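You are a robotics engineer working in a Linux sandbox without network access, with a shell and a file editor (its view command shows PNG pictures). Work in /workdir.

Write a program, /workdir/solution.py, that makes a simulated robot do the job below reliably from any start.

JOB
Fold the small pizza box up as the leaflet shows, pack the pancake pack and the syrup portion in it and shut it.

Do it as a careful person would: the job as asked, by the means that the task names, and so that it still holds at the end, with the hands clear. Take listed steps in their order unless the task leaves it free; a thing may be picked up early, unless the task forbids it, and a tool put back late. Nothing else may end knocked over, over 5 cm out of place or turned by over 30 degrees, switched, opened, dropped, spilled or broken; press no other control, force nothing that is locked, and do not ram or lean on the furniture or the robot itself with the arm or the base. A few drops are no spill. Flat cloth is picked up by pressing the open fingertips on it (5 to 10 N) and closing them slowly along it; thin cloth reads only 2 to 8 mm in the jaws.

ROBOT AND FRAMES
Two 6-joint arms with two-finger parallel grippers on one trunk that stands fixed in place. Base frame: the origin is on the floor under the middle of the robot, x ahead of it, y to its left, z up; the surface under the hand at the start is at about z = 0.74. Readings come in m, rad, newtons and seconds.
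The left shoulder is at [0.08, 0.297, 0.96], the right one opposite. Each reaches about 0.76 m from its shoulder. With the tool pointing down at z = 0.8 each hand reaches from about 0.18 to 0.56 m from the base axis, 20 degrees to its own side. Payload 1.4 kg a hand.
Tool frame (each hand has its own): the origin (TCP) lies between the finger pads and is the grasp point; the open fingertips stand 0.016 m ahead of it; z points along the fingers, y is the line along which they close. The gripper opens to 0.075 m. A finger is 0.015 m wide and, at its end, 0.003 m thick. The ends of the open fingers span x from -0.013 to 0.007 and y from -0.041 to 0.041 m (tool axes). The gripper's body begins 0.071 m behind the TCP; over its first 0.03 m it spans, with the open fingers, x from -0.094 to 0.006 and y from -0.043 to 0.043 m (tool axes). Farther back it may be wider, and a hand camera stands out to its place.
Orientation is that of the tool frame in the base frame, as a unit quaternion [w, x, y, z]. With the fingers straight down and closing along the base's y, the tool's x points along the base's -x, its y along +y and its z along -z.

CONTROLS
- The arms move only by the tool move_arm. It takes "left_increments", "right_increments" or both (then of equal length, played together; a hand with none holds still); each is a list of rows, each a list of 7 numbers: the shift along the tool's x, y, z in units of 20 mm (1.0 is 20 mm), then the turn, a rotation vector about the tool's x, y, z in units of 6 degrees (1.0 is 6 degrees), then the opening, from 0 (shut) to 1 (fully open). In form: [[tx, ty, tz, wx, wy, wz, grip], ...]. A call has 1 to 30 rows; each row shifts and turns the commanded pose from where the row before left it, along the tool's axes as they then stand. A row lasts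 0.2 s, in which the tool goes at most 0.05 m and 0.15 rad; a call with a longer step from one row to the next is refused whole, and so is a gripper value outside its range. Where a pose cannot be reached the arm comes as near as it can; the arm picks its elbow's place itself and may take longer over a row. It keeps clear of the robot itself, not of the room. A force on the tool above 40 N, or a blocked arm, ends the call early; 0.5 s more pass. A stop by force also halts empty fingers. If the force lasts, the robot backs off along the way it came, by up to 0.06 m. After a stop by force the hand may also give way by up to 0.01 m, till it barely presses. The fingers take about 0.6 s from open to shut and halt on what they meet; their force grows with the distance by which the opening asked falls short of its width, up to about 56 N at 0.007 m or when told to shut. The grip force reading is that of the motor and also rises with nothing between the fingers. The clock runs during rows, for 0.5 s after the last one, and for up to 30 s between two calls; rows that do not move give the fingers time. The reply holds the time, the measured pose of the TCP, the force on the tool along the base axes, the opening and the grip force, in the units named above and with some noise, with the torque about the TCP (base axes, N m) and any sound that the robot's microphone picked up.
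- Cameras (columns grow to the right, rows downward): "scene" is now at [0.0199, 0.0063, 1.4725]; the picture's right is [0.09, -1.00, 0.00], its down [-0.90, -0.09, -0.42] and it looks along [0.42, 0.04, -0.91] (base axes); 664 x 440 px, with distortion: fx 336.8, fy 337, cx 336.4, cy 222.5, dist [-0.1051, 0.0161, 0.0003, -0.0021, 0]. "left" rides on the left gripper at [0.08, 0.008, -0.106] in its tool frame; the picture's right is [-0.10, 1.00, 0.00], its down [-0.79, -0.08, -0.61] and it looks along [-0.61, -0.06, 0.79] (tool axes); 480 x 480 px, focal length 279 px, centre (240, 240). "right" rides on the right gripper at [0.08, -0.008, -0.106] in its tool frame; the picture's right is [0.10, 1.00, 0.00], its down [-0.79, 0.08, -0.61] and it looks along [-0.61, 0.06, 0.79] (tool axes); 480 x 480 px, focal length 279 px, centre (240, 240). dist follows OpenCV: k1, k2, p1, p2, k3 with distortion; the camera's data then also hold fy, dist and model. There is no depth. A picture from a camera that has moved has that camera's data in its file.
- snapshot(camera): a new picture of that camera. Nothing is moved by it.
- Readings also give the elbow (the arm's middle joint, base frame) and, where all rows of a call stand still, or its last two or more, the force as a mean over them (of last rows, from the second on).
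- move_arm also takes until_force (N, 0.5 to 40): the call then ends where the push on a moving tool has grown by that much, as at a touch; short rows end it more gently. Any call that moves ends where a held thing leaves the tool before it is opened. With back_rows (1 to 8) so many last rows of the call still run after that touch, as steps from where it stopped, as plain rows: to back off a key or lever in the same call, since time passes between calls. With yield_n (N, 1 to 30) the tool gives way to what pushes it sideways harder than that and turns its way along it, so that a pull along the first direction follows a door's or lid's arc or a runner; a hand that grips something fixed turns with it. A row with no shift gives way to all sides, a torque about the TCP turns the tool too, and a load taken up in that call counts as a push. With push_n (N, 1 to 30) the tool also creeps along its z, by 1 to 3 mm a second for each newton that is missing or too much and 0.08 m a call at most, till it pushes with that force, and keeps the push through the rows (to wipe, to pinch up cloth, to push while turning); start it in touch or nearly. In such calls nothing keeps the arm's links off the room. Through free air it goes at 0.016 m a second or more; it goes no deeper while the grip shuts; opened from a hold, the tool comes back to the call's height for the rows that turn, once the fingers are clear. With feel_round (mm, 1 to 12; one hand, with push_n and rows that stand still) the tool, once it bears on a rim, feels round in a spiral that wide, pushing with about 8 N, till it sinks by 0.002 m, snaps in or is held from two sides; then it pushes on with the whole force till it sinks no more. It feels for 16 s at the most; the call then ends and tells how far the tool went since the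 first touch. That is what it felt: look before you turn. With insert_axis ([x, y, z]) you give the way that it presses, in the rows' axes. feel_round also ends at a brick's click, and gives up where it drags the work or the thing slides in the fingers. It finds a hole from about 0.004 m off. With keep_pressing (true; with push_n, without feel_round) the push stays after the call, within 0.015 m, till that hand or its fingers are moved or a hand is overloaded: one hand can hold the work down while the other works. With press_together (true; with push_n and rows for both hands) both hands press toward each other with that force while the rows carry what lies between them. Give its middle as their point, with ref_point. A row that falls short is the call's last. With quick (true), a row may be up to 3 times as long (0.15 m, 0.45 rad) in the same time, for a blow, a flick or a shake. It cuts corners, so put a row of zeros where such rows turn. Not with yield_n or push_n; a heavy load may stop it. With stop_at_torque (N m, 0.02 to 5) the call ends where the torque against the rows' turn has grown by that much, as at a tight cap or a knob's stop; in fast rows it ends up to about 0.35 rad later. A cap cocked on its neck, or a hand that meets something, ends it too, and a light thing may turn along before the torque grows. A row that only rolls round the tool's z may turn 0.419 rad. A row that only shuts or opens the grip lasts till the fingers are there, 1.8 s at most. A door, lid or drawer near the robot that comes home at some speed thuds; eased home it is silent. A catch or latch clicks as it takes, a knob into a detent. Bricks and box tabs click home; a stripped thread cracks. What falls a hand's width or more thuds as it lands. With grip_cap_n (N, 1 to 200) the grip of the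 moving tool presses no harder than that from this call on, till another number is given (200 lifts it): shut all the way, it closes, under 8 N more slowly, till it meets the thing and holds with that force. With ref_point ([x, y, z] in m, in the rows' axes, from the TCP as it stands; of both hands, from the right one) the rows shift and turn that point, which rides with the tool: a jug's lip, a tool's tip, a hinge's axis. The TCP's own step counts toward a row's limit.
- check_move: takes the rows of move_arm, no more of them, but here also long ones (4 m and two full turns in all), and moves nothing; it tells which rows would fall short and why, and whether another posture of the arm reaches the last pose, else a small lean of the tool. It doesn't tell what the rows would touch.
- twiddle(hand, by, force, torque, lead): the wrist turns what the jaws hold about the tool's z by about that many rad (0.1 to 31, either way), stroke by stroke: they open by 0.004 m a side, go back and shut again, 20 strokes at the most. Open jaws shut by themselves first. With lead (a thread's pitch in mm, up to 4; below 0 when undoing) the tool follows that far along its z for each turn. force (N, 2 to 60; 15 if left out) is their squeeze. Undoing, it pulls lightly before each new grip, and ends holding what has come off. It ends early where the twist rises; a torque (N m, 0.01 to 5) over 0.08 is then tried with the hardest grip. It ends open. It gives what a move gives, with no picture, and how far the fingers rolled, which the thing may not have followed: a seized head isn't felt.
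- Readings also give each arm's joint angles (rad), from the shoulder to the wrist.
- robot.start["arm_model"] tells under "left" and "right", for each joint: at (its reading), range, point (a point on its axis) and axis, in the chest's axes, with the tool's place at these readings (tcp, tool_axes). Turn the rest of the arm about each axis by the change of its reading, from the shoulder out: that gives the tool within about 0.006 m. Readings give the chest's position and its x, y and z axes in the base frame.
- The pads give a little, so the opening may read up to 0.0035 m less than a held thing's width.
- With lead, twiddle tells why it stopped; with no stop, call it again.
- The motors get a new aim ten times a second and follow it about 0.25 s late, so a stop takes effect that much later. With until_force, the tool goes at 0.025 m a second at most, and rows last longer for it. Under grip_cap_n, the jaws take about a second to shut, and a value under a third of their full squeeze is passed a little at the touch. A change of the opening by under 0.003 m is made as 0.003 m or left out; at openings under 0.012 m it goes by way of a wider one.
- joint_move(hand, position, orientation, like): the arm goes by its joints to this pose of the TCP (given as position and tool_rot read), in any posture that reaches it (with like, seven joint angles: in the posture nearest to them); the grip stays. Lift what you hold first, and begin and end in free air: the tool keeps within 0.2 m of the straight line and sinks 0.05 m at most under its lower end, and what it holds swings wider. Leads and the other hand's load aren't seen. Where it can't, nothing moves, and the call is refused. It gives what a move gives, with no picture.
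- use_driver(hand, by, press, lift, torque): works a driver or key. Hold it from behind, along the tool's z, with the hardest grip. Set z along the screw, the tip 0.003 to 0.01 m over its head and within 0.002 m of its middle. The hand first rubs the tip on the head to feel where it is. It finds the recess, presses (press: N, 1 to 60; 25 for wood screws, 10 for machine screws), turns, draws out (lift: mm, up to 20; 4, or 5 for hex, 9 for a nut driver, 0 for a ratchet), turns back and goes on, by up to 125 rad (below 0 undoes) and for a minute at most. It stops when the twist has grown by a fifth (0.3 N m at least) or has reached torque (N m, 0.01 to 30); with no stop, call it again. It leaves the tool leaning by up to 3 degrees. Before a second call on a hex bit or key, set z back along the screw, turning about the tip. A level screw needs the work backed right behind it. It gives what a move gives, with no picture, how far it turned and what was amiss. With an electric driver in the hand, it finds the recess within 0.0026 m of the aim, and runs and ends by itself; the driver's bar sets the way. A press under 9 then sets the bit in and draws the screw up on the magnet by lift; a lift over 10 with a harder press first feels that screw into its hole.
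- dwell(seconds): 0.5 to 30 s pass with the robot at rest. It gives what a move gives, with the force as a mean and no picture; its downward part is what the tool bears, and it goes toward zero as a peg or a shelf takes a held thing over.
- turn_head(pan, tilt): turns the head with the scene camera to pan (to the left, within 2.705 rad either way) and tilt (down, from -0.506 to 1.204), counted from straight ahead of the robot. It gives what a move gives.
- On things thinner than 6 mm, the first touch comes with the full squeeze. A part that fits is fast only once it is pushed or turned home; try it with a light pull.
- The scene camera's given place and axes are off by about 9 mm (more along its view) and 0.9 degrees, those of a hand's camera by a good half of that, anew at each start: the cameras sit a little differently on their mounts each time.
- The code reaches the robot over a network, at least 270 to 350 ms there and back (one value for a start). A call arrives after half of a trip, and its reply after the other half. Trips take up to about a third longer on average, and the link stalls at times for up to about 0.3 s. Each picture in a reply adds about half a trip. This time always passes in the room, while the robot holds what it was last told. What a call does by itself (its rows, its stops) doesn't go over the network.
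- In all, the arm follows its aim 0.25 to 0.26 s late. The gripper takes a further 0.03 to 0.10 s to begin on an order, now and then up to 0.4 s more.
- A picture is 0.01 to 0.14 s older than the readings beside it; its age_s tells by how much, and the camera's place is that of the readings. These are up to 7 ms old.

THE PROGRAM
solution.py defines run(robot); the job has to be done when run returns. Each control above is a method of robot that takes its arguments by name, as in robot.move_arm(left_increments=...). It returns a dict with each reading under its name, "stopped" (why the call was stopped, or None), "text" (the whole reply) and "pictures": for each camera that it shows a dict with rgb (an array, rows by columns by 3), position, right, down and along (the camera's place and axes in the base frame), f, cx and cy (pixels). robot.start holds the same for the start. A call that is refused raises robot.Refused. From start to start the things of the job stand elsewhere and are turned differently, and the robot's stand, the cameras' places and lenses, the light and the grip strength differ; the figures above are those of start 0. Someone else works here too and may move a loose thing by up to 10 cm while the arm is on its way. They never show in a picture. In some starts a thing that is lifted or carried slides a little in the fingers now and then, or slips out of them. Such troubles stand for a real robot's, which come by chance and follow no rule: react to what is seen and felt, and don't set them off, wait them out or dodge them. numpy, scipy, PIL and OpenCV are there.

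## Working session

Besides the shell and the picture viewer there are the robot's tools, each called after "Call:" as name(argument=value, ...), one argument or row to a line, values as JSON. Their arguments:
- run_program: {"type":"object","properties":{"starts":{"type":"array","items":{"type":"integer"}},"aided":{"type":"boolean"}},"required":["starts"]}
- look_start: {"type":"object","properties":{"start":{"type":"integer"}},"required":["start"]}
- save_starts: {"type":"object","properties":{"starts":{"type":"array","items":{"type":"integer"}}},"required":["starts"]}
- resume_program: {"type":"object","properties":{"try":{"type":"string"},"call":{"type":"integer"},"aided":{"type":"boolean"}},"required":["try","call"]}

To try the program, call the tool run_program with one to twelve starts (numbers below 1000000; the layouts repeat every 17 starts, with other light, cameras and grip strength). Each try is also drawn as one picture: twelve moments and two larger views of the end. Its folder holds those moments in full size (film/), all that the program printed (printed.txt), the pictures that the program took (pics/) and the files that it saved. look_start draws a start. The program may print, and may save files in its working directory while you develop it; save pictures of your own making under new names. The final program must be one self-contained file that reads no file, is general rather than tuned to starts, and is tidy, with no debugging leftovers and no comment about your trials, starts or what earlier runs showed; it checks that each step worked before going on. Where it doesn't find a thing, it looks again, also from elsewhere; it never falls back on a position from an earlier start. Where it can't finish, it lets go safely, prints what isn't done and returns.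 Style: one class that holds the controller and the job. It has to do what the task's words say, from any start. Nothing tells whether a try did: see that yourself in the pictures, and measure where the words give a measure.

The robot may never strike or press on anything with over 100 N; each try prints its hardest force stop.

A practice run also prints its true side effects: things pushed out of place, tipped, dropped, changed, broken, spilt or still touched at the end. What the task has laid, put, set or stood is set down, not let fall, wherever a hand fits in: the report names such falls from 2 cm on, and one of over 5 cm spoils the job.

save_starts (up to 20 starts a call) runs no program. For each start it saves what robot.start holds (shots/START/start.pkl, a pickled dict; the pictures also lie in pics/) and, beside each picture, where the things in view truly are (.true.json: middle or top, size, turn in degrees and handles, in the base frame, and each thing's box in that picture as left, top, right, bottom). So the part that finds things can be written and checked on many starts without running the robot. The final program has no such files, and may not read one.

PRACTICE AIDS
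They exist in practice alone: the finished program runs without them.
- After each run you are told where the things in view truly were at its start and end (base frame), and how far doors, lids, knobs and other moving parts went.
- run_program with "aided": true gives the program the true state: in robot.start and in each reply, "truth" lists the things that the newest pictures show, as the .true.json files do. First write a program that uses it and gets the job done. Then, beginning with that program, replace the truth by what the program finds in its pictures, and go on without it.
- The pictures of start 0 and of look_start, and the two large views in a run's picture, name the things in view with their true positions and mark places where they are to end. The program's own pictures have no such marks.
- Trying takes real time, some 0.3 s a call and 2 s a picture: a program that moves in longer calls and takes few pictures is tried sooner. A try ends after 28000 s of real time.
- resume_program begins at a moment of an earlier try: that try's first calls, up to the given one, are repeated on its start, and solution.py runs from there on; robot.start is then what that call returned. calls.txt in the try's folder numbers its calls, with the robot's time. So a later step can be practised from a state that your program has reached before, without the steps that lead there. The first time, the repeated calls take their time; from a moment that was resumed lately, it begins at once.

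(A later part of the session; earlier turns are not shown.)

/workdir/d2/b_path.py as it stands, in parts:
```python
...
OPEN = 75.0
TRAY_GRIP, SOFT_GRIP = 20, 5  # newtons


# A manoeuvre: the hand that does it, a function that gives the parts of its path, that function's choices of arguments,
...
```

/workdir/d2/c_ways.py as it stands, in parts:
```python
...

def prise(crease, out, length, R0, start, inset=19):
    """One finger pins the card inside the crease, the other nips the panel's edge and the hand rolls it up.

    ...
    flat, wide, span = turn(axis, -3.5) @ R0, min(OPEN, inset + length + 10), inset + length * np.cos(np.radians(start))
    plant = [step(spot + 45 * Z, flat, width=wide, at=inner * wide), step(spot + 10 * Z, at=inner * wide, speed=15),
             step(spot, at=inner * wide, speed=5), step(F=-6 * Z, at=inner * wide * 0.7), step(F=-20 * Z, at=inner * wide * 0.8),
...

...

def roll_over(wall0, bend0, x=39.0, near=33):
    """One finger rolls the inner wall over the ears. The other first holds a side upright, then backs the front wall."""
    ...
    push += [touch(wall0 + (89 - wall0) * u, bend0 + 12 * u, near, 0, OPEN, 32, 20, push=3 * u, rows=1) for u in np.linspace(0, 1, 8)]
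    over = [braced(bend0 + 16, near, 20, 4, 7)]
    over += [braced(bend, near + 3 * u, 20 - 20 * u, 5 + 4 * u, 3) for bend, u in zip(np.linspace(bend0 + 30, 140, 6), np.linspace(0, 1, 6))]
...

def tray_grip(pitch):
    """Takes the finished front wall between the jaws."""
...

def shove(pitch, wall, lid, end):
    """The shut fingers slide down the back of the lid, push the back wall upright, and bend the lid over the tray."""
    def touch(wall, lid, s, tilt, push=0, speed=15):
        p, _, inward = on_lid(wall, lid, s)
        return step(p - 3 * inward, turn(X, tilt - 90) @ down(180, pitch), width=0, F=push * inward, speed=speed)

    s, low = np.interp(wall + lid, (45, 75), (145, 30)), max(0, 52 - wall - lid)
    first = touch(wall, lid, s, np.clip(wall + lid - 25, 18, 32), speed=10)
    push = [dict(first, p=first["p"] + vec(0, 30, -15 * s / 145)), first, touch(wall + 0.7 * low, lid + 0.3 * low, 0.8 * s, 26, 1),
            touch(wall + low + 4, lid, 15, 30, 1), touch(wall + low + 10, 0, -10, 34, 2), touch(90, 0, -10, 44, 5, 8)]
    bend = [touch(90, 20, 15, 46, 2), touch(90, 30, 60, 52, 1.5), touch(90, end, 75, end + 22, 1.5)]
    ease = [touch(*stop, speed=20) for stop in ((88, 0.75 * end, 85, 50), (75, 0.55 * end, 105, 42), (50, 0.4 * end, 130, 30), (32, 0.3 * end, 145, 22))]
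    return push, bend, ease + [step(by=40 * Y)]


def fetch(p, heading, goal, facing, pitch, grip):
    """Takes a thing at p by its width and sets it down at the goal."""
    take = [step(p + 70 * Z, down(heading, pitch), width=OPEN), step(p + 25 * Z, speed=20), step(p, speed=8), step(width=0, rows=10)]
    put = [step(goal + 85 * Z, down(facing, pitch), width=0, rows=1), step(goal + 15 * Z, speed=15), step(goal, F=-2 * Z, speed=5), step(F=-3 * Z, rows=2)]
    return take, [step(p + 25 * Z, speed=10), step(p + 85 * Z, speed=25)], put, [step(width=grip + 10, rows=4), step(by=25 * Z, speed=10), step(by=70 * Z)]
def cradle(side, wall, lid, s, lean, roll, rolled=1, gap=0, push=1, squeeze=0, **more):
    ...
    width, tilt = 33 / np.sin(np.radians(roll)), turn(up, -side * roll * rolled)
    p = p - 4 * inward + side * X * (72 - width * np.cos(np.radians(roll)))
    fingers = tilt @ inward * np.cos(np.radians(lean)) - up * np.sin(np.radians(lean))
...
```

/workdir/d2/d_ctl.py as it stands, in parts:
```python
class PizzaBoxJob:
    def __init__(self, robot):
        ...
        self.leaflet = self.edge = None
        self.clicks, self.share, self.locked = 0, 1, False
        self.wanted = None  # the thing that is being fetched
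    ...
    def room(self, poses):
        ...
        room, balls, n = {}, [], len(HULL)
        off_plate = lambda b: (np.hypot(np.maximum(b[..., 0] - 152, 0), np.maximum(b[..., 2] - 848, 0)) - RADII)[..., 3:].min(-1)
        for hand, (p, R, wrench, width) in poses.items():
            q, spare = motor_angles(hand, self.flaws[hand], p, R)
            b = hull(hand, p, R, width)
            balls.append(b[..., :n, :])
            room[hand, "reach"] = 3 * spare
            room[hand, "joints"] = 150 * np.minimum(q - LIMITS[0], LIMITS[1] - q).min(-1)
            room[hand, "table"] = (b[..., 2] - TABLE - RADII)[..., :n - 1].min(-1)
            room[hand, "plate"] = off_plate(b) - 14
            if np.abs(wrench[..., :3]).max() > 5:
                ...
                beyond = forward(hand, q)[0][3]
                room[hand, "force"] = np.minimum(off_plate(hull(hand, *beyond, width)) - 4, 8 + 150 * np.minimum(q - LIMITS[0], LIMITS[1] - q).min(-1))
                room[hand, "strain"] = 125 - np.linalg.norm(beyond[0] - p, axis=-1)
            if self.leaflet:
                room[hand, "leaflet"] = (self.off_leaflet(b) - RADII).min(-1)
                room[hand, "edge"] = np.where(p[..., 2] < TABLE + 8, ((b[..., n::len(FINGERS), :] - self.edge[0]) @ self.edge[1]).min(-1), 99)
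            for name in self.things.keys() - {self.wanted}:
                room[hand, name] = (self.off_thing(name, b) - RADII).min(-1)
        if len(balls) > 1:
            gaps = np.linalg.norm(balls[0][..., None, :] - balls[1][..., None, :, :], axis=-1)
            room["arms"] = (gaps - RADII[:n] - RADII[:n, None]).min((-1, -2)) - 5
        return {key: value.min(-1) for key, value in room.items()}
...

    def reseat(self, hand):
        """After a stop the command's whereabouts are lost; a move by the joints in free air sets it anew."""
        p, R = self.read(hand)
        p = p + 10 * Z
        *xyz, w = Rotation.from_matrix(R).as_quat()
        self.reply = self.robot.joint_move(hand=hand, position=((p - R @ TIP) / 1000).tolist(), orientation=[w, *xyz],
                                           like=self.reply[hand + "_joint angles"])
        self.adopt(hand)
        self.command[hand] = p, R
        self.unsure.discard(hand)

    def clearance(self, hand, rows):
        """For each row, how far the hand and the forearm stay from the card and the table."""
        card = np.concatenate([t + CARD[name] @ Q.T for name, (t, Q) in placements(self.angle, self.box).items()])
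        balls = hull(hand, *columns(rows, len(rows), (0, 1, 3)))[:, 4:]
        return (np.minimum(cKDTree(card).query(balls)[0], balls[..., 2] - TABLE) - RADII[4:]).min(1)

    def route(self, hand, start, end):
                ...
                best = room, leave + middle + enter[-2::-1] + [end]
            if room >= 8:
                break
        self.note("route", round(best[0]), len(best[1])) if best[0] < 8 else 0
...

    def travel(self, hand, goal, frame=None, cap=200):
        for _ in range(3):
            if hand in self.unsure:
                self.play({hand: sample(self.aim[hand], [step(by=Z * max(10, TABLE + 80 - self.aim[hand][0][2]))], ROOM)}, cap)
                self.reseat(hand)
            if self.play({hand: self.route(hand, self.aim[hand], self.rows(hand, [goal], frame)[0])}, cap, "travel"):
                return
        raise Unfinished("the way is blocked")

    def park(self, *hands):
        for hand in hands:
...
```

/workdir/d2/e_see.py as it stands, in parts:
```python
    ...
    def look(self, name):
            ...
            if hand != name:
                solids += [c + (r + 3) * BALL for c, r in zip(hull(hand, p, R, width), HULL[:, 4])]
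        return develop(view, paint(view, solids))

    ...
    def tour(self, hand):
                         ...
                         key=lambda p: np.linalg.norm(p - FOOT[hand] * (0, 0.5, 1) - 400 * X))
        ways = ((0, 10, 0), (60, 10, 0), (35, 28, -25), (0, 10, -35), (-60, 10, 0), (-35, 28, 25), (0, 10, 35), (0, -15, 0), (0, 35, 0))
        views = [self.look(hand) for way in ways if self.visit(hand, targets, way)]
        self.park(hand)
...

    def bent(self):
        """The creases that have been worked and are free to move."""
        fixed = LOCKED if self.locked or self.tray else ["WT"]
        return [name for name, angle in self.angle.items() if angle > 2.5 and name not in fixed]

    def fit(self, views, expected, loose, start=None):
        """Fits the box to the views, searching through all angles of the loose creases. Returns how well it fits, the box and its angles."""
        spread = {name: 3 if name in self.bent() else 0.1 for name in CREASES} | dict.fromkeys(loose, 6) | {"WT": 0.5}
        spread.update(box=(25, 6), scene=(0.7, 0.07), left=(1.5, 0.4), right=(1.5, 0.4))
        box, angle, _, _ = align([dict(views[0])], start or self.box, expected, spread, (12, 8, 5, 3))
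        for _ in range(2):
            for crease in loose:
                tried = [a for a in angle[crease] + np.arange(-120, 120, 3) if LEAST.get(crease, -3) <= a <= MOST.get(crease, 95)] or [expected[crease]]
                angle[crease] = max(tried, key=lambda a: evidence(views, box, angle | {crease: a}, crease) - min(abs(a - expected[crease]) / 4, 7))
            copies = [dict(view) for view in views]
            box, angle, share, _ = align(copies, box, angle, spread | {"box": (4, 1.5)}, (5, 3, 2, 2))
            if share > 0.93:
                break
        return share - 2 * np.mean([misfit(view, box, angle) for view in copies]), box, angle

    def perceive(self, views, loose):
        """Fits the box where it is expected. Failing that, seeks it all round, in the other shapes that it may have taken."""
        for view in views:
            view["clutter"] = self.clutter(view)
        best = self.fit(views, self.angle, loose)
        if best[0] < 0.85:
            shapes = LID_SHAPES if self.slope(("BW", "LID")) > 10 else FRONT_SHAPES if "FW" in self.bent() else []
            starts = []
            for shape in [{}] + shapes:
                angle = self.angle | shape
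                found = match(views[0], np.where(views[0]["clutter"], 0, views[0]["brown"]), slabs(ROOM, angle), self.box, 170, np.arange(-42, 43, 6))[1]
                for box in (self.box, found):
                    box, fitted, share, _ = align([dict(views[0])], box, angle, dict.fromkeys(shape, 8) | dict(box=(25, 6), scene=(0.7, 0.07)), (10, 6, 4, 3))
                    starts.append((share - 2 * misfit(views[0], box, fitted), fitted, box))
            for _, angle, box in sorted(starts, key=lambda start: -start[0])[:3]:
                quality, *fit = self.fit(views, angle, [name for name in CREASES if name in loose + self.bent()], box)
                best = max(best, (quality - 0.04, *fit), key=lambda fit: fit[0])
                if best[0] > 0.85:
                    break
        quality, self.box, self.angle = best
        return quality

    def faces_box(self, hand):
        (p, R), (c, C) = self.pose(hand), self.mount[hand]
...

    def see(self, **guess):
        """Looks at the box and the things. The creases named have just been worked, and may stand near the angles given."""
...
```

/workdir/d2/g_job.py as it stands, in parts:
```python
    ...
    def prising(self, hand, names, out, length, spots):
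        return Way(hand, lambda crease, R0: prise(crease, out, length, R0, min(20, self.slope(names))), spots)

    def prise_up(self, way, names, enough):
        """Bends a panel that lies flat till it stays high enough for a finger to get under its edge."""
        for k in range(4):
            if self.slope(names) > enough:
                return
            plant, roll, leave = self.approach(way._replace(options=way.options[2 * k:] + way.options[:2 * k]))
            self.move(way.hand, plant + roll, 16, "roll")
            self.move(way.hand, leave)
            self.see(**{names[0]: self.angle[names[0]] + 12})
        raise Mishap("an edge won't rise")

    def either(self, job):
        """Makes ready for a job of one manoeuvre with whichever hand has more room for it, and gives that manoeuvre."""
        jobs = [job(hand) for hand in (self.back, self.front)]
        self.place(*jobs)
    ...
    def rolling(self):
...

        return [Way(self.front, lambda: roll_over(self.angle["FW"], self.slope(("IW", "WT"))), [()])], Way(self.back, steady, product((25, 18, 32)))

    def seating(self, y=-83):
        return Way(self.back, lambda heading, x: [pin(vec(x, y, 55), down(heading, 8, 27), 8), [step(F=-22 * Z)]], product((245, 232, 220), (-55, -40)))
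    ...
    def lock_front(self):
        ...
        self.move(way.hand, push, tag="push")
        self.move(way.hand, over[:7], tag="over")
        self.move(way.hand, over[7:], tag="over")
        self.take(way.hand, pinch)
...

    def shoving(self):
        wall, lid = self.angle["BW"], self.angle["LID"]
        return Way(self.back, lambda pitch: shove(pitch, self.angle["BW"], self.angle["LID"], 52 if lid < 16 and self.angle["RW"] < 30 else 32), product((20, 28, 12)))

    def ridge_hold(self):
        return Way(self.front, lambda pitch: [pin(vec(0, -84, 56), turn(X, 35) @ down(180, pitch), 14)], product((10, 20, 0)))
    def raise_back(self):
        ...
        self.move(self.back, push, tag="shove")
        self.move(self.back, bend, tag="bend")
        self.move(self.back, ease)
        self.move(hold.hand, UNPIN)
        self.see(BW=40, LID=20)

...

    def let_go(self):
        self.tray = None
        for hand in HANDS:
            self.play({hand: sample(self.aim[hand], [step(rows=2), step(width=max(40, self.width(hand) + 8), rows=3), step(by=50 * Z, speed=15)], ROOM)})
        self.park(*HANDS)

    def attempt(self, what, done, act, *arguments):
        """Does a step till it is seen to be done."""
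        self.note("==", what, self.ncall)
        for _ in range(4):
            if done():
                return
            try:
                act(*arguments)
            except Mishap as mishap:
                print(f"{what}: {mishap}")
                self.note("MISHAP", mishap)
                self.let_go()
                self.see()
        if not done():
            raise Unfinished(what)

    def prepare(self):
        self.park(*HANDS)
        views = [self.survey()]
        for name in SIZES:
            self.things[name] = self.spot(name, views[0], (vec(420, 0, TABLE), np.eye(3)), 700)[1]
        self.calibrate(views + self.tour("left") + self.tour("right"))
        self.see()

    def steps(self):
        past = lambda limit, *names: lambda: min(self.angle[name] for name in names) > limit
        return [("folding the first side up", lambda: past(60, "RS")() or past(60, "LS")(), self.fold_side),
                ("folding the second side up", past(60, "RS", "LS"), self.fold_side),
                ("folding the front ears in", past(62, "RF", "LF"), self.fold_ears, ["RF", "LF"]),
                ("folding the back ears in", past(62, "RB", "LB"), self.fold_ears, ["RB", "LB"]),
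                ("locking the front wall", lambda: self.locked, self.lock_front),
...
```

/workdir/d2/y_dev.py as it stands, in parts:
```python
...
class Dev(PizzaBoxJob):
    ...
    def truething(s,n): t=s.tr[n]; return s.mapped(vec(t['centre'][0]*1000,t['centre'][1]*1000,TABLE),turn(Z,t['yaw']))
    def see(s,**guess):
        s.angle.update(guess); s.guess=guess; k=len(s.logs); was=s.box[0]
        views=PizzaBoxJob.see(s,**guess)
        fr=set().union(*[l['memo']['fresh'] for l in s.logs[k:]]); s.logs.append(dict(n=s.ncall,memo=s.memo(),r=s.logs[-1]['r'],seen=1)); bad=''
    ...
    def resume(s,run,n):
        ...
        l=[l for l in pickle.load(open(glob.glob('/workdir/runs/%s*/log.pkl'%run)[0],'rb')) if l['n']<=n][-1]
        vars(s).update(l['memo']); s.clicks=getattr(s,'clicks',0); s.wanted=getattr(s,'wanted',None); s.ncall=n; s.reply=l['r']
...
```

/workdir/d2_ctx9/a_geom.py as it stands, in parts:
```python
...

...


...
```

View /workdir/tmp/a.png

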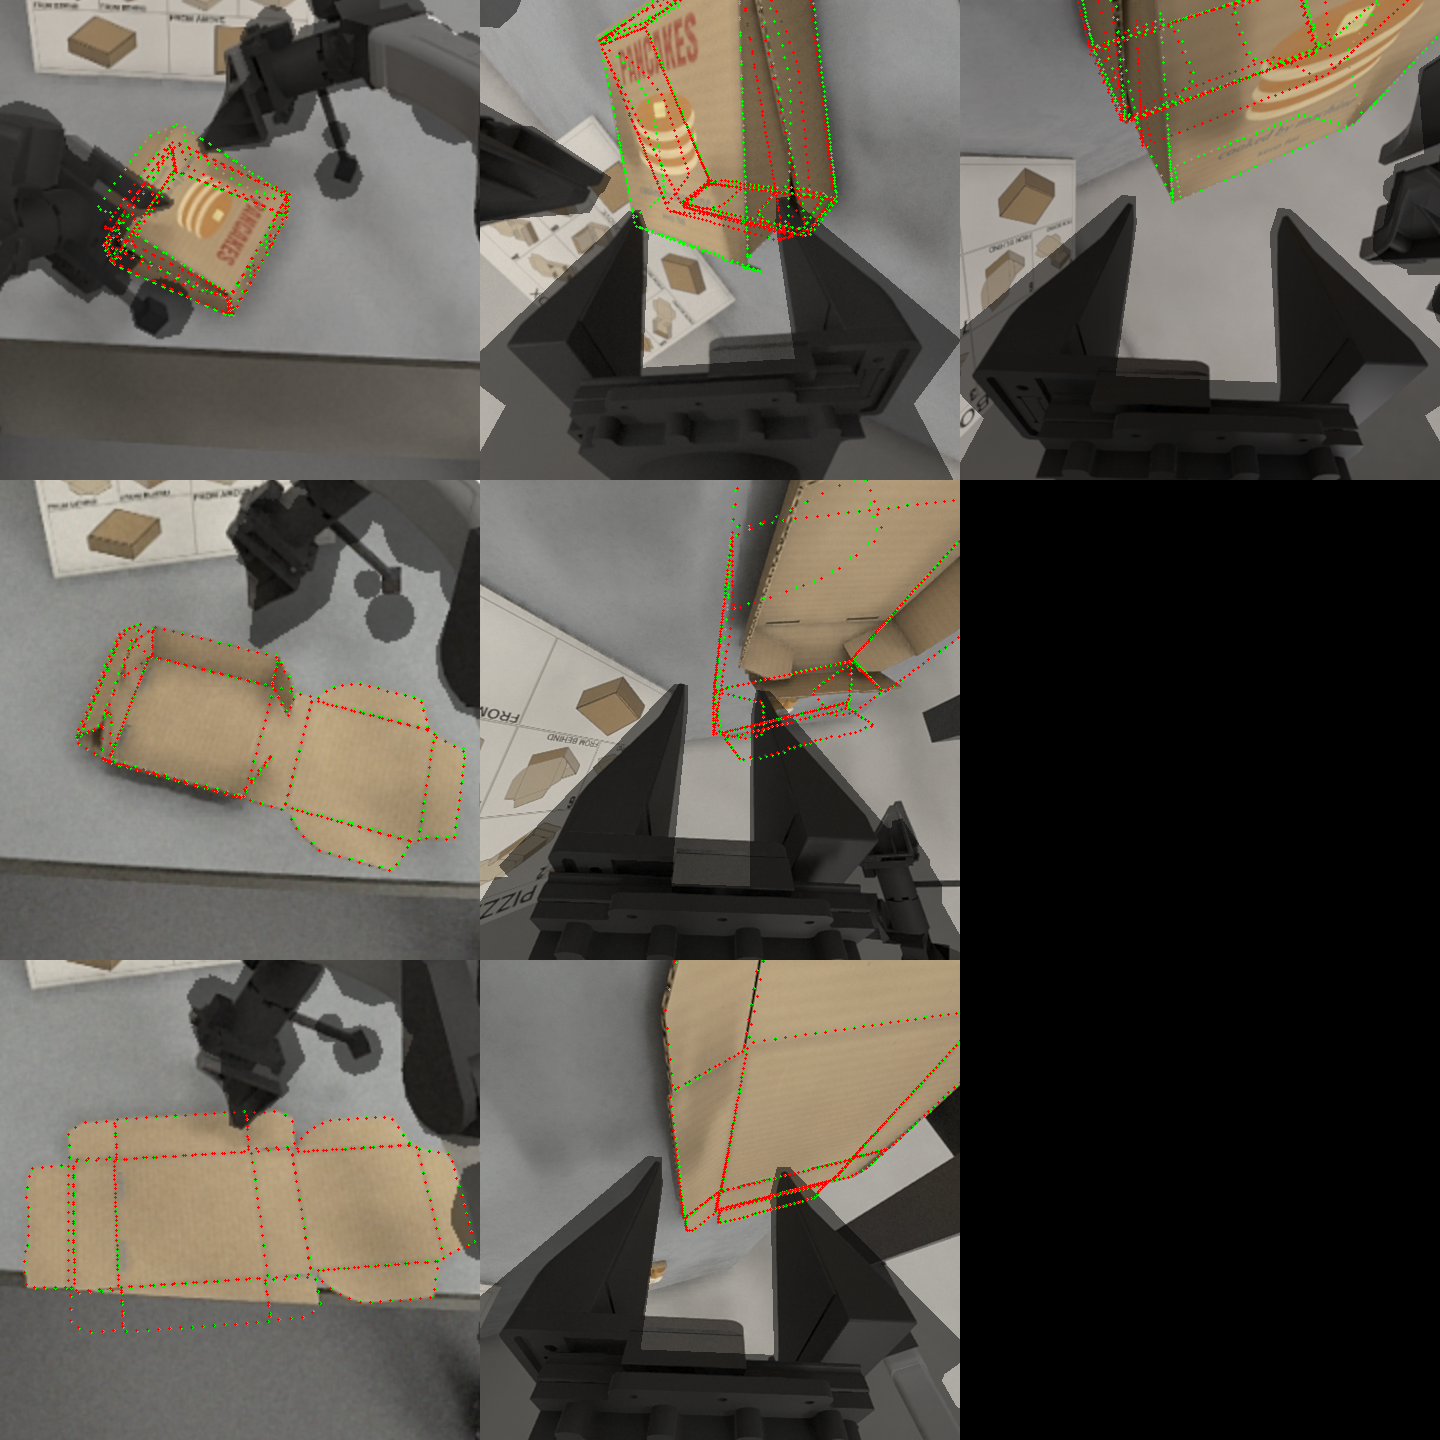

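```bash
cd /workdir; cp -r d2 d2_bak14; python3 - <<'E'
import re
def sub(f,a,b,n=1):
    s=open('d2/'+f).read(); assert s.count(a)>=1,(f,a); assert n==0 or s.count(a)==n,(f,a,s.count(a)); open('d2/'+f,'w').write(s.replace(a,b))
# hull
s=open('d2/a_geom.py').read()
a=s.index('# Spheres round the arm'); b=s.index('FINGERS = ')
s=s[:a]+'''# Spheres round the arm: link (upper arm, forearm, wrist, hand from the fingertips), centre, radius.
# The first ones are the hand as the robot sees it when it keeps clear of itself, the last ones the hand as it is.
HULL = np.array([
    (3, -51, 0, -143, 33), (3, -25, 0, -88, 51), (3, -81, 55, -86, 9), (3, -81, -55, -86, 9), (3, 76, 0, -140, 20),
    (3, -11, 27, -37, 19), (3, -11, -27, -37, 19),
    (0, 0, 0, 60, 48), (0, 0, 0, 160, 48), (0, 4, 0, 278, 61), (1, 32, 0, 54, 45), (1, 101, 0, 53, 48), (1, 182, 0, 67, 57),
    (1, 242, 0, 60, 50), (2, 34, 0, 10, 40), (2, 62, 0, 56, 46), (2, 55, 0, 8, 46),
    (3, -46, 0, -150, 35), (3, -48, 0, -112, 32), (3, -90, 30, -104, 18), (3, -90, -30, -104, 18),
    (3, -45, 32, -102, 15), (3, -45, -32, -102, 15), (3, -5, 32, -100, 13), (3, -5, -32, -100, 13),
    (3, 88, 0, -131, 25), (3, 40, 0, -142, 12), (3, -20, 0, -68, 20)], float)
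GUARDED, SOLID = slice(0, 17), slice(7, None)
'''+s[b:]
open('d2/a_geom.py','w').write(s)
sub('d_ctl.py','''        off_plate = lambda b: (np.hypot(np.maximum(b[..., 0] - 152, 0), np.maximum(b[..., 2] - 848, 0)) - RADII)[..., 3:].min(-1)
''','''        off_plate = lambda b: (np.hypot(np.maximum(b[..., 0] - 170, 0), np.maximum(b[..., 2] - 866, 0)) - RADII)[..., :7].min(-1)
''')
sub('d_ctl.py','''            balls.append(b[..., :n, :])
''','''            balls.append(b[..., GUARDED, :])
''')
sub('d_ctl.py','''(b[..., 2] - TABLE - RADII)[..., :n - 1].min(-1)
            room[hand, "plate"] = off_plate(b) - 14''','''(b[..., 2] - TABLE - RADII)[..., 7:n - 1].min(-1)
            room[hand, "plate"] = off_plate(b)''')
sub('d_ctl.py','off_plate(hull(hand, *beyond, width)) - 4,','off_plate(hull(hand, *beyond, width)),')
sub('d_ctl.py','(self.off_leaflet(b) - RADII).min(-1)','(self.off_leaflet(b) - RADII)[..., SOLID].min(-1)')
sub('d_ctl.py','(self.off_thing(name, b) - RADII).min(-1)','(self.off_thing(name, b) - RADII)[..., SOLID].min(-1)')
sub('d_ctl.py','(gaps - RADII[:n] - RADII[:n, None]).min((-1, -2)) - 5','(gaps - RADII[GUARDED] - RADII[GUARDED, None]).min((-1, -2))')
sub('d_ctl.py','''[:, 4:]
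        return (np.minimum(cKDTree(card).query(balls)[0], balls[..., 2] - TABLE) - RADII[4:]).min(1)''','''[:, SOLID]
        return (np.minimum(cKDTree(card).query(balls)[0], balls[..., 2] - TABLE) - RADII[SOLID]).min(1)''')
sub('e_see.py','''zip(hull(hand, p, R, width), HULL[:, 4])]
''','''zip(hull(hand, p, R, width)[SOLID], HULL[SOLID, 4])]
        if self.edge and name == "scene":
            solids.append(vec(90, 0, 845) + CUBE * (76, 420, 3))
''')
E
grep -n "HULL\|RADII" d2/*.py | grep -v "^d2/a_geom\|blk\|ovl"; cat tmp/pp.sh; cat tmp/p4.py | head -70
```

```text
d2/d_ctl.py:44:        room, balls, n = {}, [], len(HULL)
d2/d_ctl.py:45:        off_plate = lambda b: (np.hypot(np.maximum(b[..., 0] - 170, 0), np.maximum(b[..., 2] - 866, 0)) - RADII)[..., :7].min(-1)
d2/d_ctl.py:52:            room[hand, "table"] = (b[..., 2] - TABLE - RADII)[..., 7:n - 1].min(-1)
d2/d_ctl.py:60:                room[hand, "leaflet"] = (self.off_leaflet(b) - RADII)[..., SOLID].min(-1)
d2/d_ctl.py:63:                room[hand, name] = (self.off_thing(name, b) - RADII)[..., SOLID].min(-1)
d2/d_ctl.py:66:            room["arms"] = (gaps - RADII[GUARDED] - RADII[GUARDED, None]).min((-1, -2))
d2/d_ctl.py:144:        return (np.minimum(cKDTree(card).query(balls)[0], balls[..., 2] - TABLE) - RADII[SOLID]).min(1)
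d2/e2.py:16:        d=(np.hypot(np.maximum(b[...,0]-152,0),np.maximum(b[...,2]-848,0))-RADII)[:,3:].min(1)
d2/e2.py:22:            if len(p) and (b[0,:,2]-RADII).min()>770 and (b[0,3:,0]-RADII[3:]).min()>200 and b[0,:,0].max()<560: break
d2/e2.py:27:            g=(np.linalg.norm(b[:,:,None]-other[None,None],axis=-1)-RADII-RADII[:,None]).min((1,2))
d2/e2.py:28:            d=(np.hypot(np.maximum(b[...,0]-152,0),np.maximum(b[...,2]-848,0))-RADII)[:,3:].min(1)
d2/e_see.py:22:                solids += [c + (r + 3) * BALL for c, r in zip(hull(hand, p, R, width)[SOLID], HULL[SOLID, 4])]
cd /workdir; python3 tmp/p1.py $1 11 15 2 0 1 10 13 16 > tmp/o1 2>&1 & 
python3 tmp/p1.py $1 3 4 5 6 7 8 9; wait; cat tmp/o1
import sys
exec(open('/workdir/d2/zoff.py').read())
L=pickle.load(open('/workdir/tmp/layouts.pkl','rb')); j=offline(15); vars(j).update(L[15]); j.things={}; j.edge=(vec(100,0,740),X); j.leaflet=(vec(2000,0,0),np.eye(3),vec(1,1,1))
exec(sys.argv[1] if len(sys.argv)>1 else '')
for yaw in (150,180,210):
  for x in XS:
    o='%d %d: '%(yaw,x)
    for y in (-50,10,70,130):
        j.box=vec(x,y,740),turn(Z,yaw); best=None
        for h in (j.front,j.back):
            work,hold=job(h); t=j.room_for(work,hold)[0]; why=''
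            for w in work+[hold]*bool(hold):
                m,_,rows=j.choose(w); r=j.room({w.hand:columns(rows,0)}); why+='%s%d,'%(min(r,key=r.get)[1][:3] if m<12 else '',min(m,20))
            if best is None or t>best[0]: best=t,'%s%d[%s]'%('fb'[h==j.back],min(t,20),why)
        o+='%-24s'%best[1]
    print(o)
```

```bash
cd /workdir; cat > tmp/ed.py <<'E'
def sub(f,a,b,n=1):
    s=open('/workdir/d2/'+f).read(); assert s.count(a)>=1,(f,a); assert n==0 or s.count(a)==n,(f,a,s.count(a)); open('/workdir/d2/'+f,'w').write(s.replace(a,b))
def between(f,a,b,new):
    s=open('/workdir/d2/'+f).read(); i=s.index(a); k=s.index(b,i+1) if b else len(s); open('/workdir/d2/'+f,'w').write(s[:i]+new+s[k:])
E
python3 - <<'E'
exec(open('tmp/ed.py').read())
sub('d_ctl.py','- RADII)[..., :7].min(-1)','- RADII)[..., GUARDED].min(-1)')
sub('e_see.py','solids += [c + (r + 3) * BALL for c, r in zip(hull(hand, p, R, width)[SOLID], HULL[SOLID, 4])]',
 'solids += [c + (r + (3 if link == 3 else -7)) * BALL for c, (link, *_, r) in zip(hull(hand, p, R, width)[SOLID], HULL[SOLID])]')
# reseat, travel
between('d_ctl.py','    def reseat(','    def clearance(','''    def reseat(self, hand):
        """After a stop the command's whereabouts are lost; a move by the joints in free air sets it anew."""
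        p, R = self.read(hand)
        *xyz, w = Rotation.from_matrix(R).as_quat()
        for shift in (10 * Z, 15 * X, 15 * np.sign(FOOT[hand][1]) * Y):
            try:
                self.reply = self.robot.joint_move(hand=hand, position=((p + shift - R @ TIP) / 1000).tolist(), orientation=[w, *xyz],
                                                   like=self.reply[hand + "_joint angles"])
            except self.robot.Refused:
                continue
            self.adopt(hand)
            self.command[hand] = p + shift, R
            self.unsure.discard(hand)
            return

''')
sub('d_ctl.py','''            if room >= 8:
''','''            if room >= 12:
''')
between('d_ctl.py','    def travel(','    def park(','''    def travel(self, hand, goal, frame=None, cap=200):
        if hand in self.unsure:
            if self.aim[hand][0][2] < TABLE + 75:
                self.play({hand: sample(self.aim[hand], [step(by=Z * (TABLE + 80 - self.aim[hand][0][2]))], ROOM)}, cap)
            self.reseat(hand)
        if not self.play({hand: self.route(hand, self.aim[hand], self.rows(hand, [goal], frame)[0])}, cap, "travel"):
            raise Mishap("the way is blocked")

''')
# prise from outside
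sub('c_ways.py','def prise(crease, out, length, R0, start, inset=19):','def prise(crease, out, length, R0, start, inset):')
sub('c_ways.py','plant = [step(spot + 45 * Z, flat,','plant = [step(spot + 45 * Z + 12 * out, flat,')
sub('g_job.py','''        return Way(hand, lambda crease, R0: prise(crease, out, length, R0, min(20, self.slope(names))), spots)''',
'''        return Way(hand, lambda crease, R0: prise(crease, out, length, R0, min(20, self.slope(names)), self.inset), spots)''')
between('g_job.py','    def prise_up(','    def either(','''    def prise_up(self, way, names, enough):
        """Bends a panel that lies flat till it stays high enough for a finger to get under its edge."""
        for k in range(5):
            plant, roll, leave = self.approach(way._replace(options=way.options[2 * k:] + way.options[:2 * k]))
            self.move(way.hand, plant, 16, "plant")
            caught = self.width(way.hand) > 35
            self.move(way.hand, roll * caught + leave[1 - caught:], 16, "roll")
            self.see(**{names[0]: self.angle[names[0]] + 12 * caught})
            self.inset = INSET if caught else max(13, self.inset - 3)
            if self.slope(names) > enough:
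                return
        raise Mishap("an edge won't rise")

''')
sub('b_path.py','TRAY_GRIP, SOFT_GRIP = 20, 5  # newtons\n','TRAY_GRIP, SOFT_GRIP = 20, 5  # newtons\nINSET = 19  # how far inside a crease a finger pins the card\n')
sub('d_ctl.py','self.clicks, self.share, self.locked = 0, 1, False','self.clicks, self.share, self.locked, self.inset = 0, 1, False, INSET\n        self.worked = set()  # the creases that have been bent')
E
sed -n '/def prise_up/,/def either/p' d2/g_job.py | head -3; grep -n "roll\[" runs/111_start3/out.txt | head -3
```

```text
    def prise_up(self, way, names, enough):
        """Bends a panel that lies flat till it stays high enough for a finger to get under its edge."""
        for k in range(5):
3:roll[44] l[94 -35 21] e[-2 0 -2] F[-2 0 -15] w46/15 | box[496 44] y-149 RS51  
13:roll[74] l[-81 -61 7] e[15 1 -16] F[1 0 -13] w13/0 r[0 -3 -2] | box[457 43] y-134 RS71 LS14  
15:roll[80] l[-96 -62 17] e[2 0 -3] F[3 -2 -15] w45/14 | box[454 41] y-133 RS71 LS60  
```

```bash
cd /workdir; python3 - <<'E'
exec(open('tmp/ed.py').read())
sub('g_job.py','roll * caught + leave[1 - caught:]','roll + leave if caught else leave[2:]')
between('c_ways.py','def shove(','def fetch(','''def shove(pitch, wall, lid, end):
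    """The shut fingers slide down the back of the lid, push the back wall upright, and bend the lid over the tray.

    They slide down as they bend it, too, so that their drag keeps the tray from tipping.
    """
    def touch(wall, lid, s, tilt, push=0, speed=15):
        p, _, inward = on_lid(wall, lid, s)
        return step(p - 3 * inward, turn(X, tilt - 90) @ down(180, pitch), width=0, F=push * inward, speed=speed)

    s, low = np.interp(wall + lid, (45, 75), (145, 30)), max(0, 52 - wall - lid)
    first = touch(wall, lid, s, np.clip(wall + lid - 25, 18, 32), speed=10)
    push = [dict(first, p=first["p"] + vec(0, 30, -15 * s / 145)), first, touch(wall + 0.7 * low, lid + 0.3 * low, 0.8 * s, 26, 1),
            touch(wall + low + 4, lid, 15, 30, 1), touch(wall + low + 10, 0, -10, 34, 2), touch(90, 0, -10, 44, 5, 8), touch(72, 0, 5, 40)]
    bend = [touch(68, 0, 85, 42), touch(90, 3, 72, 50, 2.5), touch(90, 25, 58, 58, 6, 8), touch(90, end, 48, end + 20, 5, 8)] * (end > 0)
    ease = [touch(*stop, speed=20) for stop in [(86, end / 2, 52, 50)] * (end > 0) + [(68, 0.4 * end, 90, 40), (50, 0.35 * end, 130, 30), (32, 0.3 * end, 145, 22)]]
    return push, bend, ease + [step(by=40 * Y)]


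''')
between('g_job.py','    def shoving(','    def ridge_hold(','''    def shoving(self):
        return Way(self.back, lambda pitch: shove(pitch, self.angle["BW"], self.angle["LID"], 55 * (self.angle["RW"] < 30)), product((20, 28, 12)))

''')
sub('g_job.py','''        self.move(self.back, bend, tag="bend")
        self.move(self.back, ease)
''','''        self.move(self.back, bend[:2], tag="bend") if bend else 0
        self.move(self.back, bend[2:], tag="bend") if bend else 0
        self.move(self.back, ease)
''')
sub('g_job.py','self.see(BW=40, LID=20)','self.see(BW=38, LID=18)')
# roll over
sub('c_ways.py','def roll_over(wall0, bend0, x=39.0, near=33):','def roll_over(wall0, bend0, side0, x=39.0, near=33):')
sub('c_ways.py','''    over = [braced(bend0 + 16''','''    push = [dict(s, p=s["p"] + X * np.clip(46 / np.tan(np.radians(side0)) - 16, 0, 18)) for s in push]
    over = [braced(bend0 + 16''')
sub('c_ways.py','''def tray_grip(''','''def roll_again(wall0, tilt, x=39.0):
    """For an inner wall that is bent already: one finger pushes the front wall upright, the other one folds the inner wall down."""
    def astride(wall, height, width, tilt, lean, off=0, push=0, **more):
        along, inward = hinge(-Y, wall)
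        return step(vec(x, -86.5, 1.5) + height * along - (1.5 + off) * inward, turn(X, tilt) @ turn(Y, lean) @ down(-178),
                    at=Y * width / 2, width=width, F=push * Y, **more)

    first = astride(wall0, 42, OPEN, tilt, 10, 14)
    push = [dict(first, p=first["p"] + vec(0, -25, 45)), dict(first, speed=15)]
    push += [astride(wall, 40, OPEN, tilt, 10, push=wall / 25, rows=2) for wall in between(wall0, 90)]
    over = [astride(90, 38, 46, tilt, 10, push=4, rows=6), astride(90, 32, 40, 0, 20, push=2, rows=10), astride(90, 24, 28, 0, 28, rows=6)]
    return push, over, [step(vec(x, -82, 12), over[-1]["R"], width=0, F=-2 * Z, rows=5), step(F=-3 * Z, rows=5)]


def tray_grip(''')
between('g_job.py','        return [Way(self.front, lambda: roll_over','    def seating(','''        def make(tilt):
            bend = self.slope(("IW", "WT"))
            return roll_over(self.angle["FW"], bend, self.angle["RS"]) if bend < 65 else roll_again(self.angle["FW"], tilt)

        return [Way(self.front, make, product((42, 34)))], Way(self.back, steady, product((25, 18, 32)))

''')
sub('g_job.py','''        self.move(way.hand, over[:7], tag="over")
        self.move(way.hand, over[7:], tag="over")''','''        self.move(way.hand, over[:-2], tag="over")
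        self.move(way.hand, over[-2:], tag="over")''')
sub('c_ways.py','side * X * (72 - width','side * X * (69 + 3 * side - width')
# seeing
between('e_see.py','    def bent(','    def faces_box(','''    def bent(self):
        """The creases that have been worked and are free to move."""
        fixed = [*LOCKED] * bool(self.locked or self.tray) + ["RB", "LB"] * ("BW" in self.worked) + ["WT"]
        return [name for name in CREASES if name in self.worked and name not in fixed]

    def fit(self, views, expected, loose, start=None):
        """Fits the box to the views, searching through all angles of the loose creases. Returns how well it fits, the box and its angles."""
        spread = {name: 3 if name in self.bent() else 0.1 for name in CREASES} | dict.fromkeys(loose, 6) | {"WT": 0.5}
        spread.update(box=(25, 6), scene=(0.7, 0.07), left=(1.5, 0.4), right=(1.5, 0.4))
        box, angle, _, _ = align([dict(views[0])], start or self.box, expected, spread, (12, 8, 5, 3))
        for _ in range(2):
            for crease in loose:
                tried = angle[crease] + np.arange(-120, 120, 1.5 if crease in ("BW", "LID") else 3)
                tried = [a for a in tried if LEAST.get(crease, -3) <= a <= MOST.get(crease, 95)] or [expected[crease]]
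                angle[crease] = max(tried, key=lambda a: evidence(views, box, angle | {crease: a}, crease) - min(abs(a - expected[crease]) / 4, 7))
            copies = [dict(view) for view in views]
            box, angle, share, _ = align(copies, box, angle, spread | {"box": (4, 1.5)}, (5, 3, 2, 2) if loose else (9, 5, 3, 2, 2))
            if share > 0.93:
                break
        return share - 2 * np.mean([misfit(view, box, angle) for view in copies]), box, angle

    def perceive(self, views, loose):
        """Fits the box where it is expected. Failing that, seeks it all round, in the other shapes that it may have taken."""
        for view in views:
            view["clutter"] = self.clutter(view)
        best = self.fit(views, self.angle, loose)
        if best[0] < 0.85:
            shapes = LID_SHAPES if "BW" in self.bent() else FRONT_SHAPES if "FW" in self.bent() else []
            starts = []
            for shape in [{}] + shapes:
                angle = self.angle | shape
                found = match(views[0], np.where(views[0]["clutter"], 0, views[0]["brown"]), slabs(ROOM, angle), self.box, 170, np.arange(-42, 43, 6))[1]
                for box in (self.box, found):
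                    box, fitted, share, _ = align([dict(views[0])], box, angle, dict.fromkeys(shape, 8) | dict(box=(25, 6), scene=(0.7, 0.07)), (10, 6, 4, 3))
                    starts.append((share - 2 * misfit(views[0], box, fitted), fitted, box))
            for (_, angle, box), creases in itertools.product(sorted(starts, key=lambda start: -start[0])[:3], (self.bent(), [])):
                quality, *fit = self.fit(views, angle, creases, box)
                best = max(best, (quality - 0.04, *fit), key=lambda fit: fit[0])
                if best[0] > 0.85:
                    break
        return best

''')
between('e_see.py','    def see(',None,'''    def see(self, least=0.62, **guess):
        """Looks at the box and the things. The creases named have just been worked, and may stand near the angles given."""
        self.angle.update(guess)
        self.worked.update(guess)
        for _ in range(2):
            views = [self.look(name) for name in ("scene", *filter(self.faces_box, HANDS))]
            self.share, box, angle = self.perceive(views, [name for name in guess if name != "WT"])
            if self.share > 0.72:
                break
        if self.share < least:
            raise Mishap("the box is not as expected")
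        self.box, self.angle = box, angle
        for name, pose in self.things.items():
            score, pose = max((self.spot(name, view, pose, 130) for view in views), key=lambda found: found[0])
            if score > 0.58:
                self.things[name] = pose
        return views
''')
between('g_job.py','    def let_go(','    def prepare(','''    def let_go(self):
        """Opens the jaws and takes the hands away. One of them may have to wait for the other."""
        self.tray = self.wanted = None
        for hand in HANDS:
            if self.clearance(hand, [self.aim[hand]])[0] < 40:
                self.play({hand: sample(self.aim[hand], [step(rows=2), step(width=max(40, self.width(hand) + 8), rows=3), step(by=50 * Z, speed=15)], ROOM)})
        for hand in HANDS * 3:
            with contextlib.suppress(Mishap):
                self.park(hand)

    def take_stock(self):
        """Looks at all that may have moved, from more sides while the picture isn't clear."""
        for hand, way in [(None, None), *product(HANDS, VIEWPOINTS[:2])]:
            with contextlib.suppress(Mishap):
                if not hand or self.visit(hand, [self.box[0] + self.box[1] @ vec(0, y, 40) for y in (30, -40, 100)], way):
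                    self.see(0.62 if hand else 0.75, **{name: self.angle[name] for name in self.bent()})
                    return
        raise Unfinished("finding the box")

    def attempt(self, what, done, act, *arguments):
        """Does a step till it is seen to be done."""
        self.note("==", what, self.ncall)
        for _ in range(5):
            if done():
                return
            try:
                act(*arguments)
            except Mishap as mishap:
                print(f"{what}: {mishap}")
                self.note("MISHAP", mishap)
                self.let_go()
                self.take_stock()
        if not done():
            raise Unfinished(what)

''')
sub('a_geom.py','import collections\n','import collections\nimport contextlib\n')
sub('e_see.py','''        ways = ((0, 10, 0), (60, 10, 0), (35, 28, -25), (0, 10, -35), (-60, 10, 0), (-35, 28, 25), (0, 10, 35), (0, -15, 0), (0, 35, 0))
        views = [self.look(hand) for way in ways if''','''        views = [self.look(hand) for way in VIEWPOINTS if''')
sub('b_path.py','INSET = 19','''# The sides from which a hand's camera is aimed at things: swing, pitch and roll.
VIEWPOINTS = (0, 10, 0), (60, 10, 0), (35, 28, -25), (0, 10, -35), (-60, 10, 0), (-35, 28, 25), (0, 10, 35), (0, -15, 0), (0, 35, 0)
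INSET = 19''')
sub('y_dev.py','''    def see(s,**guess):
        s.angle.update(guess); s.guess=guess; k=len(s.logs); was=s.box[0]
        views=PizzaBoxJob.see(s,**guess)''','''    def see(s,least=.62,**guess):
        s.angle.update(guess); s.worked.update(guess); s.guess=guess; k=len(s.logs); was=s.box[0]
        try: views=PizzaBoxJob.see(s,least,**guess)
        except Mishap: out('   see[%d]'%s.ncall,s.state(),'sh%.2f'%s.share,'ERR lost'); raise''')
sub('y_dev.py',"vars(s).update(l['memo']); s.clicks","vars(s).update(l['memo']); s.worked=l['memo'].get('worked') or {k for k,v in s.angle.items() if abs(v)>2.5}; s.clicks")
sub('zoff.py',"        vars(j).update(m)\n","        vars(j).update(m); j.worked=m.get('worked') or {k for k,v in j.angle.items() if abs(v)>2.5}\n")
s=open('tmp/v2.py').read().replace('sh=j.perceive(views,g)','sh,j.box,j.angle=j.perceive(views,g)'); open('tmp/v2.py','w').write(s)
E
cat tmp/p1.py; OMP_NUM_THREADS=1 python3 tmp/v2.py 111_start3:490:540 111_start15:43:341 111_start11:175:300 111_start3:196:375 2>&1 | cut -c1-200
```

```text
import sys,time
exec(open('/workdir/d2/zoff.py').read())
L=pickle.load(open('/workdir/tmp/layouts.pkl','rb')); upto=int(sys.argv[1])
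for n in map(int,sys.argv[2:]) if len(sys.argv)>2 else L:
    j=offline(n); vars(j).update(L[n]); res=[]; t0=time.time()
    j.note=lambda *a:None
    def place(tag,*jobs):
        if len(res)>=upto: return
        f=j.better_place(jobs,12)
        if f: j.box=f[1][-1],turn(Z,f[2][-1])@j.box[1]
        ms=[round(j.room_for(*job)[0]) for job in jobs]; work,hold=jobs[np.argmax(ms)]; mi=mirroring(j.box[1]); A=mi[:,None]*j.box[1]; why=''
        if max(ms)<5:
            for w in work+[hold]*bool(hold):
                m,_,rows=j.choose(w); r=j.room({w.hand:columns(rows,0)}); why+='%s%d,'%(min(r,key=r.get)[1][:3] if m<5 else '',m)
        res.append('%s%s%s:%d%s'%(tag,'fb'[work[0].hand==j.back] if len(jobs)>1 else '','(%d,%d,%d)'%(*(j.box[0]*mi)[:2],round(np.degrees(np.arctan2(A[1,0],A[0,0]))%360)) if f else '',max(ms),'['+why+']' if why else ''))
    for name in sorted(('RS','LS'),key=lambda name:-min(12,max(j.room_for(*j.side_job(name,h,'fold'))[0] for h in HANDS))):
        place(name+'l',*[j.side_job(name,h,'lift') for h in (j.back,j.front)]); j.angle[name]=22
        place(name,*[j.side_job(name,h,'fold') for h in (j.back,j.front)]); j.angle[name]=76
    place('fe',j.ear_job(['RF','LF'])); j.angle.update(RF=72,LF=72)
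    place('be',j.ear_job(['RB','LB'])); j.angle.update(RB=72,LB=72)
    if upto>6: exec(open('/workdir/tmp/p1b.py').read())
    print(n,' '.join(res),'%.0fs'%(time.time()-t0),flush=True)
111_start3 9 pos med 1.9 quality p10 0.94 med 0.99 t 1.8 max 8.8
   494 [0 -2] -0.2 q0.94 t0  RB=-2(86)
   530 [-2 0] -0.2 q1.00 t0 LID,FL RW=78(87) FL=80(90)
   535 [-3 -1] -0.2 q0.99 t0  RW=76(87) FL=80(90)
111_start15 57 pos med 0.5 quality p10 0.95 med 0.98 t 0.5 max 6.3
   267 [0 -3] -0.5 q0.91 t0  RF=91(76) LF=91(76) FW=59(50) IW=136(58)
   269 [0 0] -0.1 q0.98 t0  RF=91(76) LF=87(76)
   274 [-1 0] -0.9 q0.96 t0 RS RF=91(73) LF=86(73)
   277 [-1 -1] -0.7 q0.98 t0  RF=91(73) LF=87(73)
   281 [0 0] -0.7 q0.99 t0  RF=90(72)
   289 [-1 -1] -0.8 q0.95 t0  RF=89(113) IW=181(115)
   300 [-1 -1] -0.1 q0.93 t0  IW=105(68)
   310 [-1 0] -0.6 q0.55 t0 
111_start11 22 pos med 0.7 quality p10 0.93 med 0.97 t 0.3 max 1.4
111_start3 36 pos med 1.0 quality p10 0.86 med 0.98 t 0.8 max 9.4
   375 [-23 -100] -21.2 q-0.54 t81 BW,LID LID=78(0)
```

```bash
cd /workdir; cat tmp/p1b.py; time OMP_NUM_THREADS=1 bash tmp/pp.sh 30 | sed -E 's/\([0-9,-]+\)/*/g; s/:(1[2-9]|[2-9][0-9])( |$)/\2/g' | cut -c1-260
```

```text
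way,lift,hold=j.front_ways(); place('fl',([lift,way],None)); j.angle.update(IW=20); place('fr',([way],hold)); j.angle.update(FW=42,IW=23,RS=66,LS=66)
place('roll',j.rolling()); (w,),h=j.rolling(); j.tray=w.make()[2][0]; j.angle.update(RS=88,LS=88,RF=90,LF=90,FW=90,WT=70,IW=110,RB=66,LB=66)
def stay(path): j.aim[j.front]=j.rows(j.front,path)[-1]
place('seat',([j.seating()],None)); j.tray=None; j.angle.update(WT=90,IW=90)
way,lift,ears=j.back_ways(); place('bl',([lift,way],None)); j.angle.update(FL=22); place('back',([way],ears)); j.angle.update(BW=26,LID=2,FL=5,RB=83,LB=83)
place('shove',([j.shoving()],j.ridge_hold())); j.angle.update(BW=40,LID=21); j.tray=dict(tray_grip(15)[0],**tray_grip(15)[1],width=0)
place('RW',([j.wing('RW')],None)); j.angle.update(RW=68,BW=37); place('LW',([j.wing('LW')],None)); j.angle.update(LW=68,BW=35); place('FL',([j.flap()],None)); j.angle.update(FL=55,BW=33,LID=19)
place('pack',([j.putting(o) for o in j.things]+list(j.closing_ways()),None)); j.tray=None
for name in list(j.things):
    j.wanted=name; res.append('%s%s'%(name[:3],[round(j.choose(j.fetching(name,h))[0]) for h in HANDS])); del j.things[name]
place('close',(list(j.closing_ways()),j.ridge_hold()))
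Traceback (most recent call last):
  File "/workdir/tmp/p1.py", line 21, in <module>
    if upto>6: exec(open('/workdir/tmp/p1b.py').read())
               ~~~~^^^^^^^^^^^^^^^^^^^^^^^^^^^^^^^^^^^^
  File "<string>", line 2, in <module>
TypeError: PizzaBoxJob.rolling.<locals>.make() missing 1 required positional argument: 'tilt'Traceback (most recent call last):
  File "/workdir/tmp/p1.py", line 21, in <module>
    if upto>6: exec(open('/workdir/tmp/p1b.py').read())
               ~~~~^^^^^^^^^^^^^^^^^^^^^^^^^^^^^^^^^^^^
  File "<string>", line 2, in <module>
TypeError: PizzaBoxJob.rolling.<locals>.make() missing 1 required positional argument: 'tilt'

real	0m24.991s
user	0m42.904s
sys	0m1.288s
```

```bash
cd /workdir; sed -i 's/j.tray=w.make()\[2\]/j.tray=w.make(42)[2]/' tmp/p1b.py; time OMP_NUM_THREADS=1 bash tmp/pp.sh 30 > tmp/pp.out; sed -E 's/\([0-9,-]+\)/*/g; s/:(1[2-9]|[2-9][0-9])( |$)/\2/g' tmp/pp.out | cut -c1-260
```

```text
3 RSlf RSf LSlf* LSf fe* be* fl* fr* roll* seat*:5 bl* back shove RW LW FL* pack* pan[54, -939] syr[-113, 24] close 38s
4 RSlb RSb LSlf* LSf fe* be* fl fr roll*:-2[joi-2,32,] seat* bl* back shove RW* LW* FL* pack* pan[51, -614] syr[-523, 48] close 45s
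5 LSlb*:6 LSf RSlb* RSb fe* be* fl fr roll seat* bl* back shove RW* LW* FL* pack* pan[43, -595] syr[-445, 21] close 37s
6 RSlb* RSb LSlb* LSb fe* be* fl fr roll* seat*:2[rea2,] bl* back shove RW* LW FL* pack* pan[64, -928] syr[-89, 38] close 37s
7 RSlf RSf LSlf* LSf fe* be* fl fr roll* seat*:5 bl back shove* RW* LW* FL* pack* pan[58, -661] syr[-94, 57] close 44s
8 RSlb RSb* LSlf* LSf fe* be* fl fr roll* seat* bl* back shove RW* LW* FL* pack* pan[30, -293] syr[-485, 32] close 43s
9 RSlb RSb LSlb* LSb fe* be* fl fr roll* seat*:7 bl* back shove RW LW FL* pack* pan[74, -549] syr[-195, 40] close 33s
11 LSlb:0[str0,] LSb RSlb RSb* fe* be* fl fr roll* seat* bl* back shove RW* LW FL* pack* pan[34, -723] syr[-335, 68] close 38s
15 LSlf*:-3[for-2,] LSf* RSlf* RSf* fe be* fl fr roll seat* bl* back shove RW* LW FL* pack* pan[29, -445] syr[-327, 23] close 47s
2 RSlf* RSf LSlf* LSf fe* be* fl fr roll seat*:9 bl* back shove RW LW FL* pack* pan[43, -650] syr[-123, 27] close 32s
0 RSlf RSf LSlf* LSf fe* be* fl* fr roll:-79[joi-79,rea-33,] seat* bl back shove* RW* LW* FL* pack* pan[43, -424] syr[-118, 24] close 38s
1 LSlf LSb RSlf* RSf* fe* be* fl* fr roll*:7 seat* bl* back shove RW* LW* FL* pack* pan[66, -321] syr[-311, 49] close 35s
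10 RSlb* RSb LSlb* LSb fe* be*:6 fl* fr* roll* seat*:8 bl* back shove RW* LW FL* pack* pan[52, -678] syr[-24, 59] close 43s
13 LSlb LSb RSlb RSb:-5[pla-4,] fe* be fl fr* roll*:-1[joi0,11,] seat* bl* back shove RW LW FL* pack* pan[67, -576] syr[-216, 44] close 31s
16 RSlb RSb LSlb* LSb fe* be* fl fr roll* seat* bl back* shove RW* LW FL* pack* pan[31, -704] syr[-438, 13] close 34s
real	4m59.779s
user	9m16.047s
sys	0m12.142s
```

```bash
cd /workdir; grep -E "^(0|4|13|15) " tmp/pp.out | cut -c1-330
```

```text
4 RSlb:23 RSb:37 LSlf(334,23,206):22 LSf:35 fe(354,23,174):31 be(354,23,190):21 fl:21 fr:17 roll(354,148,166):-2[joi-2,32,] seat(374,-51,166):32 bl(394,-51,174):39 back:40 shove:40 RW(394,-51,198):30 LW(374,-26,166):21 FL(374,-26,174):39 pack(394,23,158):36 pan[51, -614] syr[-523, 48] close:36 45s
15 LSlf(292,74,183):-3[for-2,] LSf(352,74,191):31 RSlf(372,74,199):22 RSf(392,74,199):27 fe:17 be(412,0,159):30 fl:37 fr:17 roll:15 seat(352,0,167):19 bl(372,0,191):36 back:37 shove:35 RW(492,0,151):23 LW:26 FL(492,-25,167):32 pack(472,0,159):23 pan[29, -445] syr[-327, 23] close:28 47s
0 RSlf:20 RSf:26 LSlf(359,44,213):25 LSf:51 fe(419,44,205):26 be(359,-5,189):23 fl(359,-5,181):22 fr:17 roll:-79[joi-79,rea-33,] seat(379,-80,189):26 bl:22 back:21 shove(379,-80,181):40 RW(379,-105,189):26 LW(379,-80,157):21 FL(379,-80,165):43 pack(379,-5,149):33 pan[43, -424] syr[-118, 24] close:33 38s
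13 LSlb:26 LSb:51 RSlb:14 RSb:-5[pla-4,] fe(363,103,173):27 be:13 fl:38 fr(363,103,189):18 roll(363,128,165):-1[joi0,11,] seat(363,3,165):14 bl(383,78,173):28 back:28 shove:28 RW:19 LW:36 FL(383,53,181):34 pack(383,53,165):34 pan[67, -576] syr[-216, 44] close:34 31s
```

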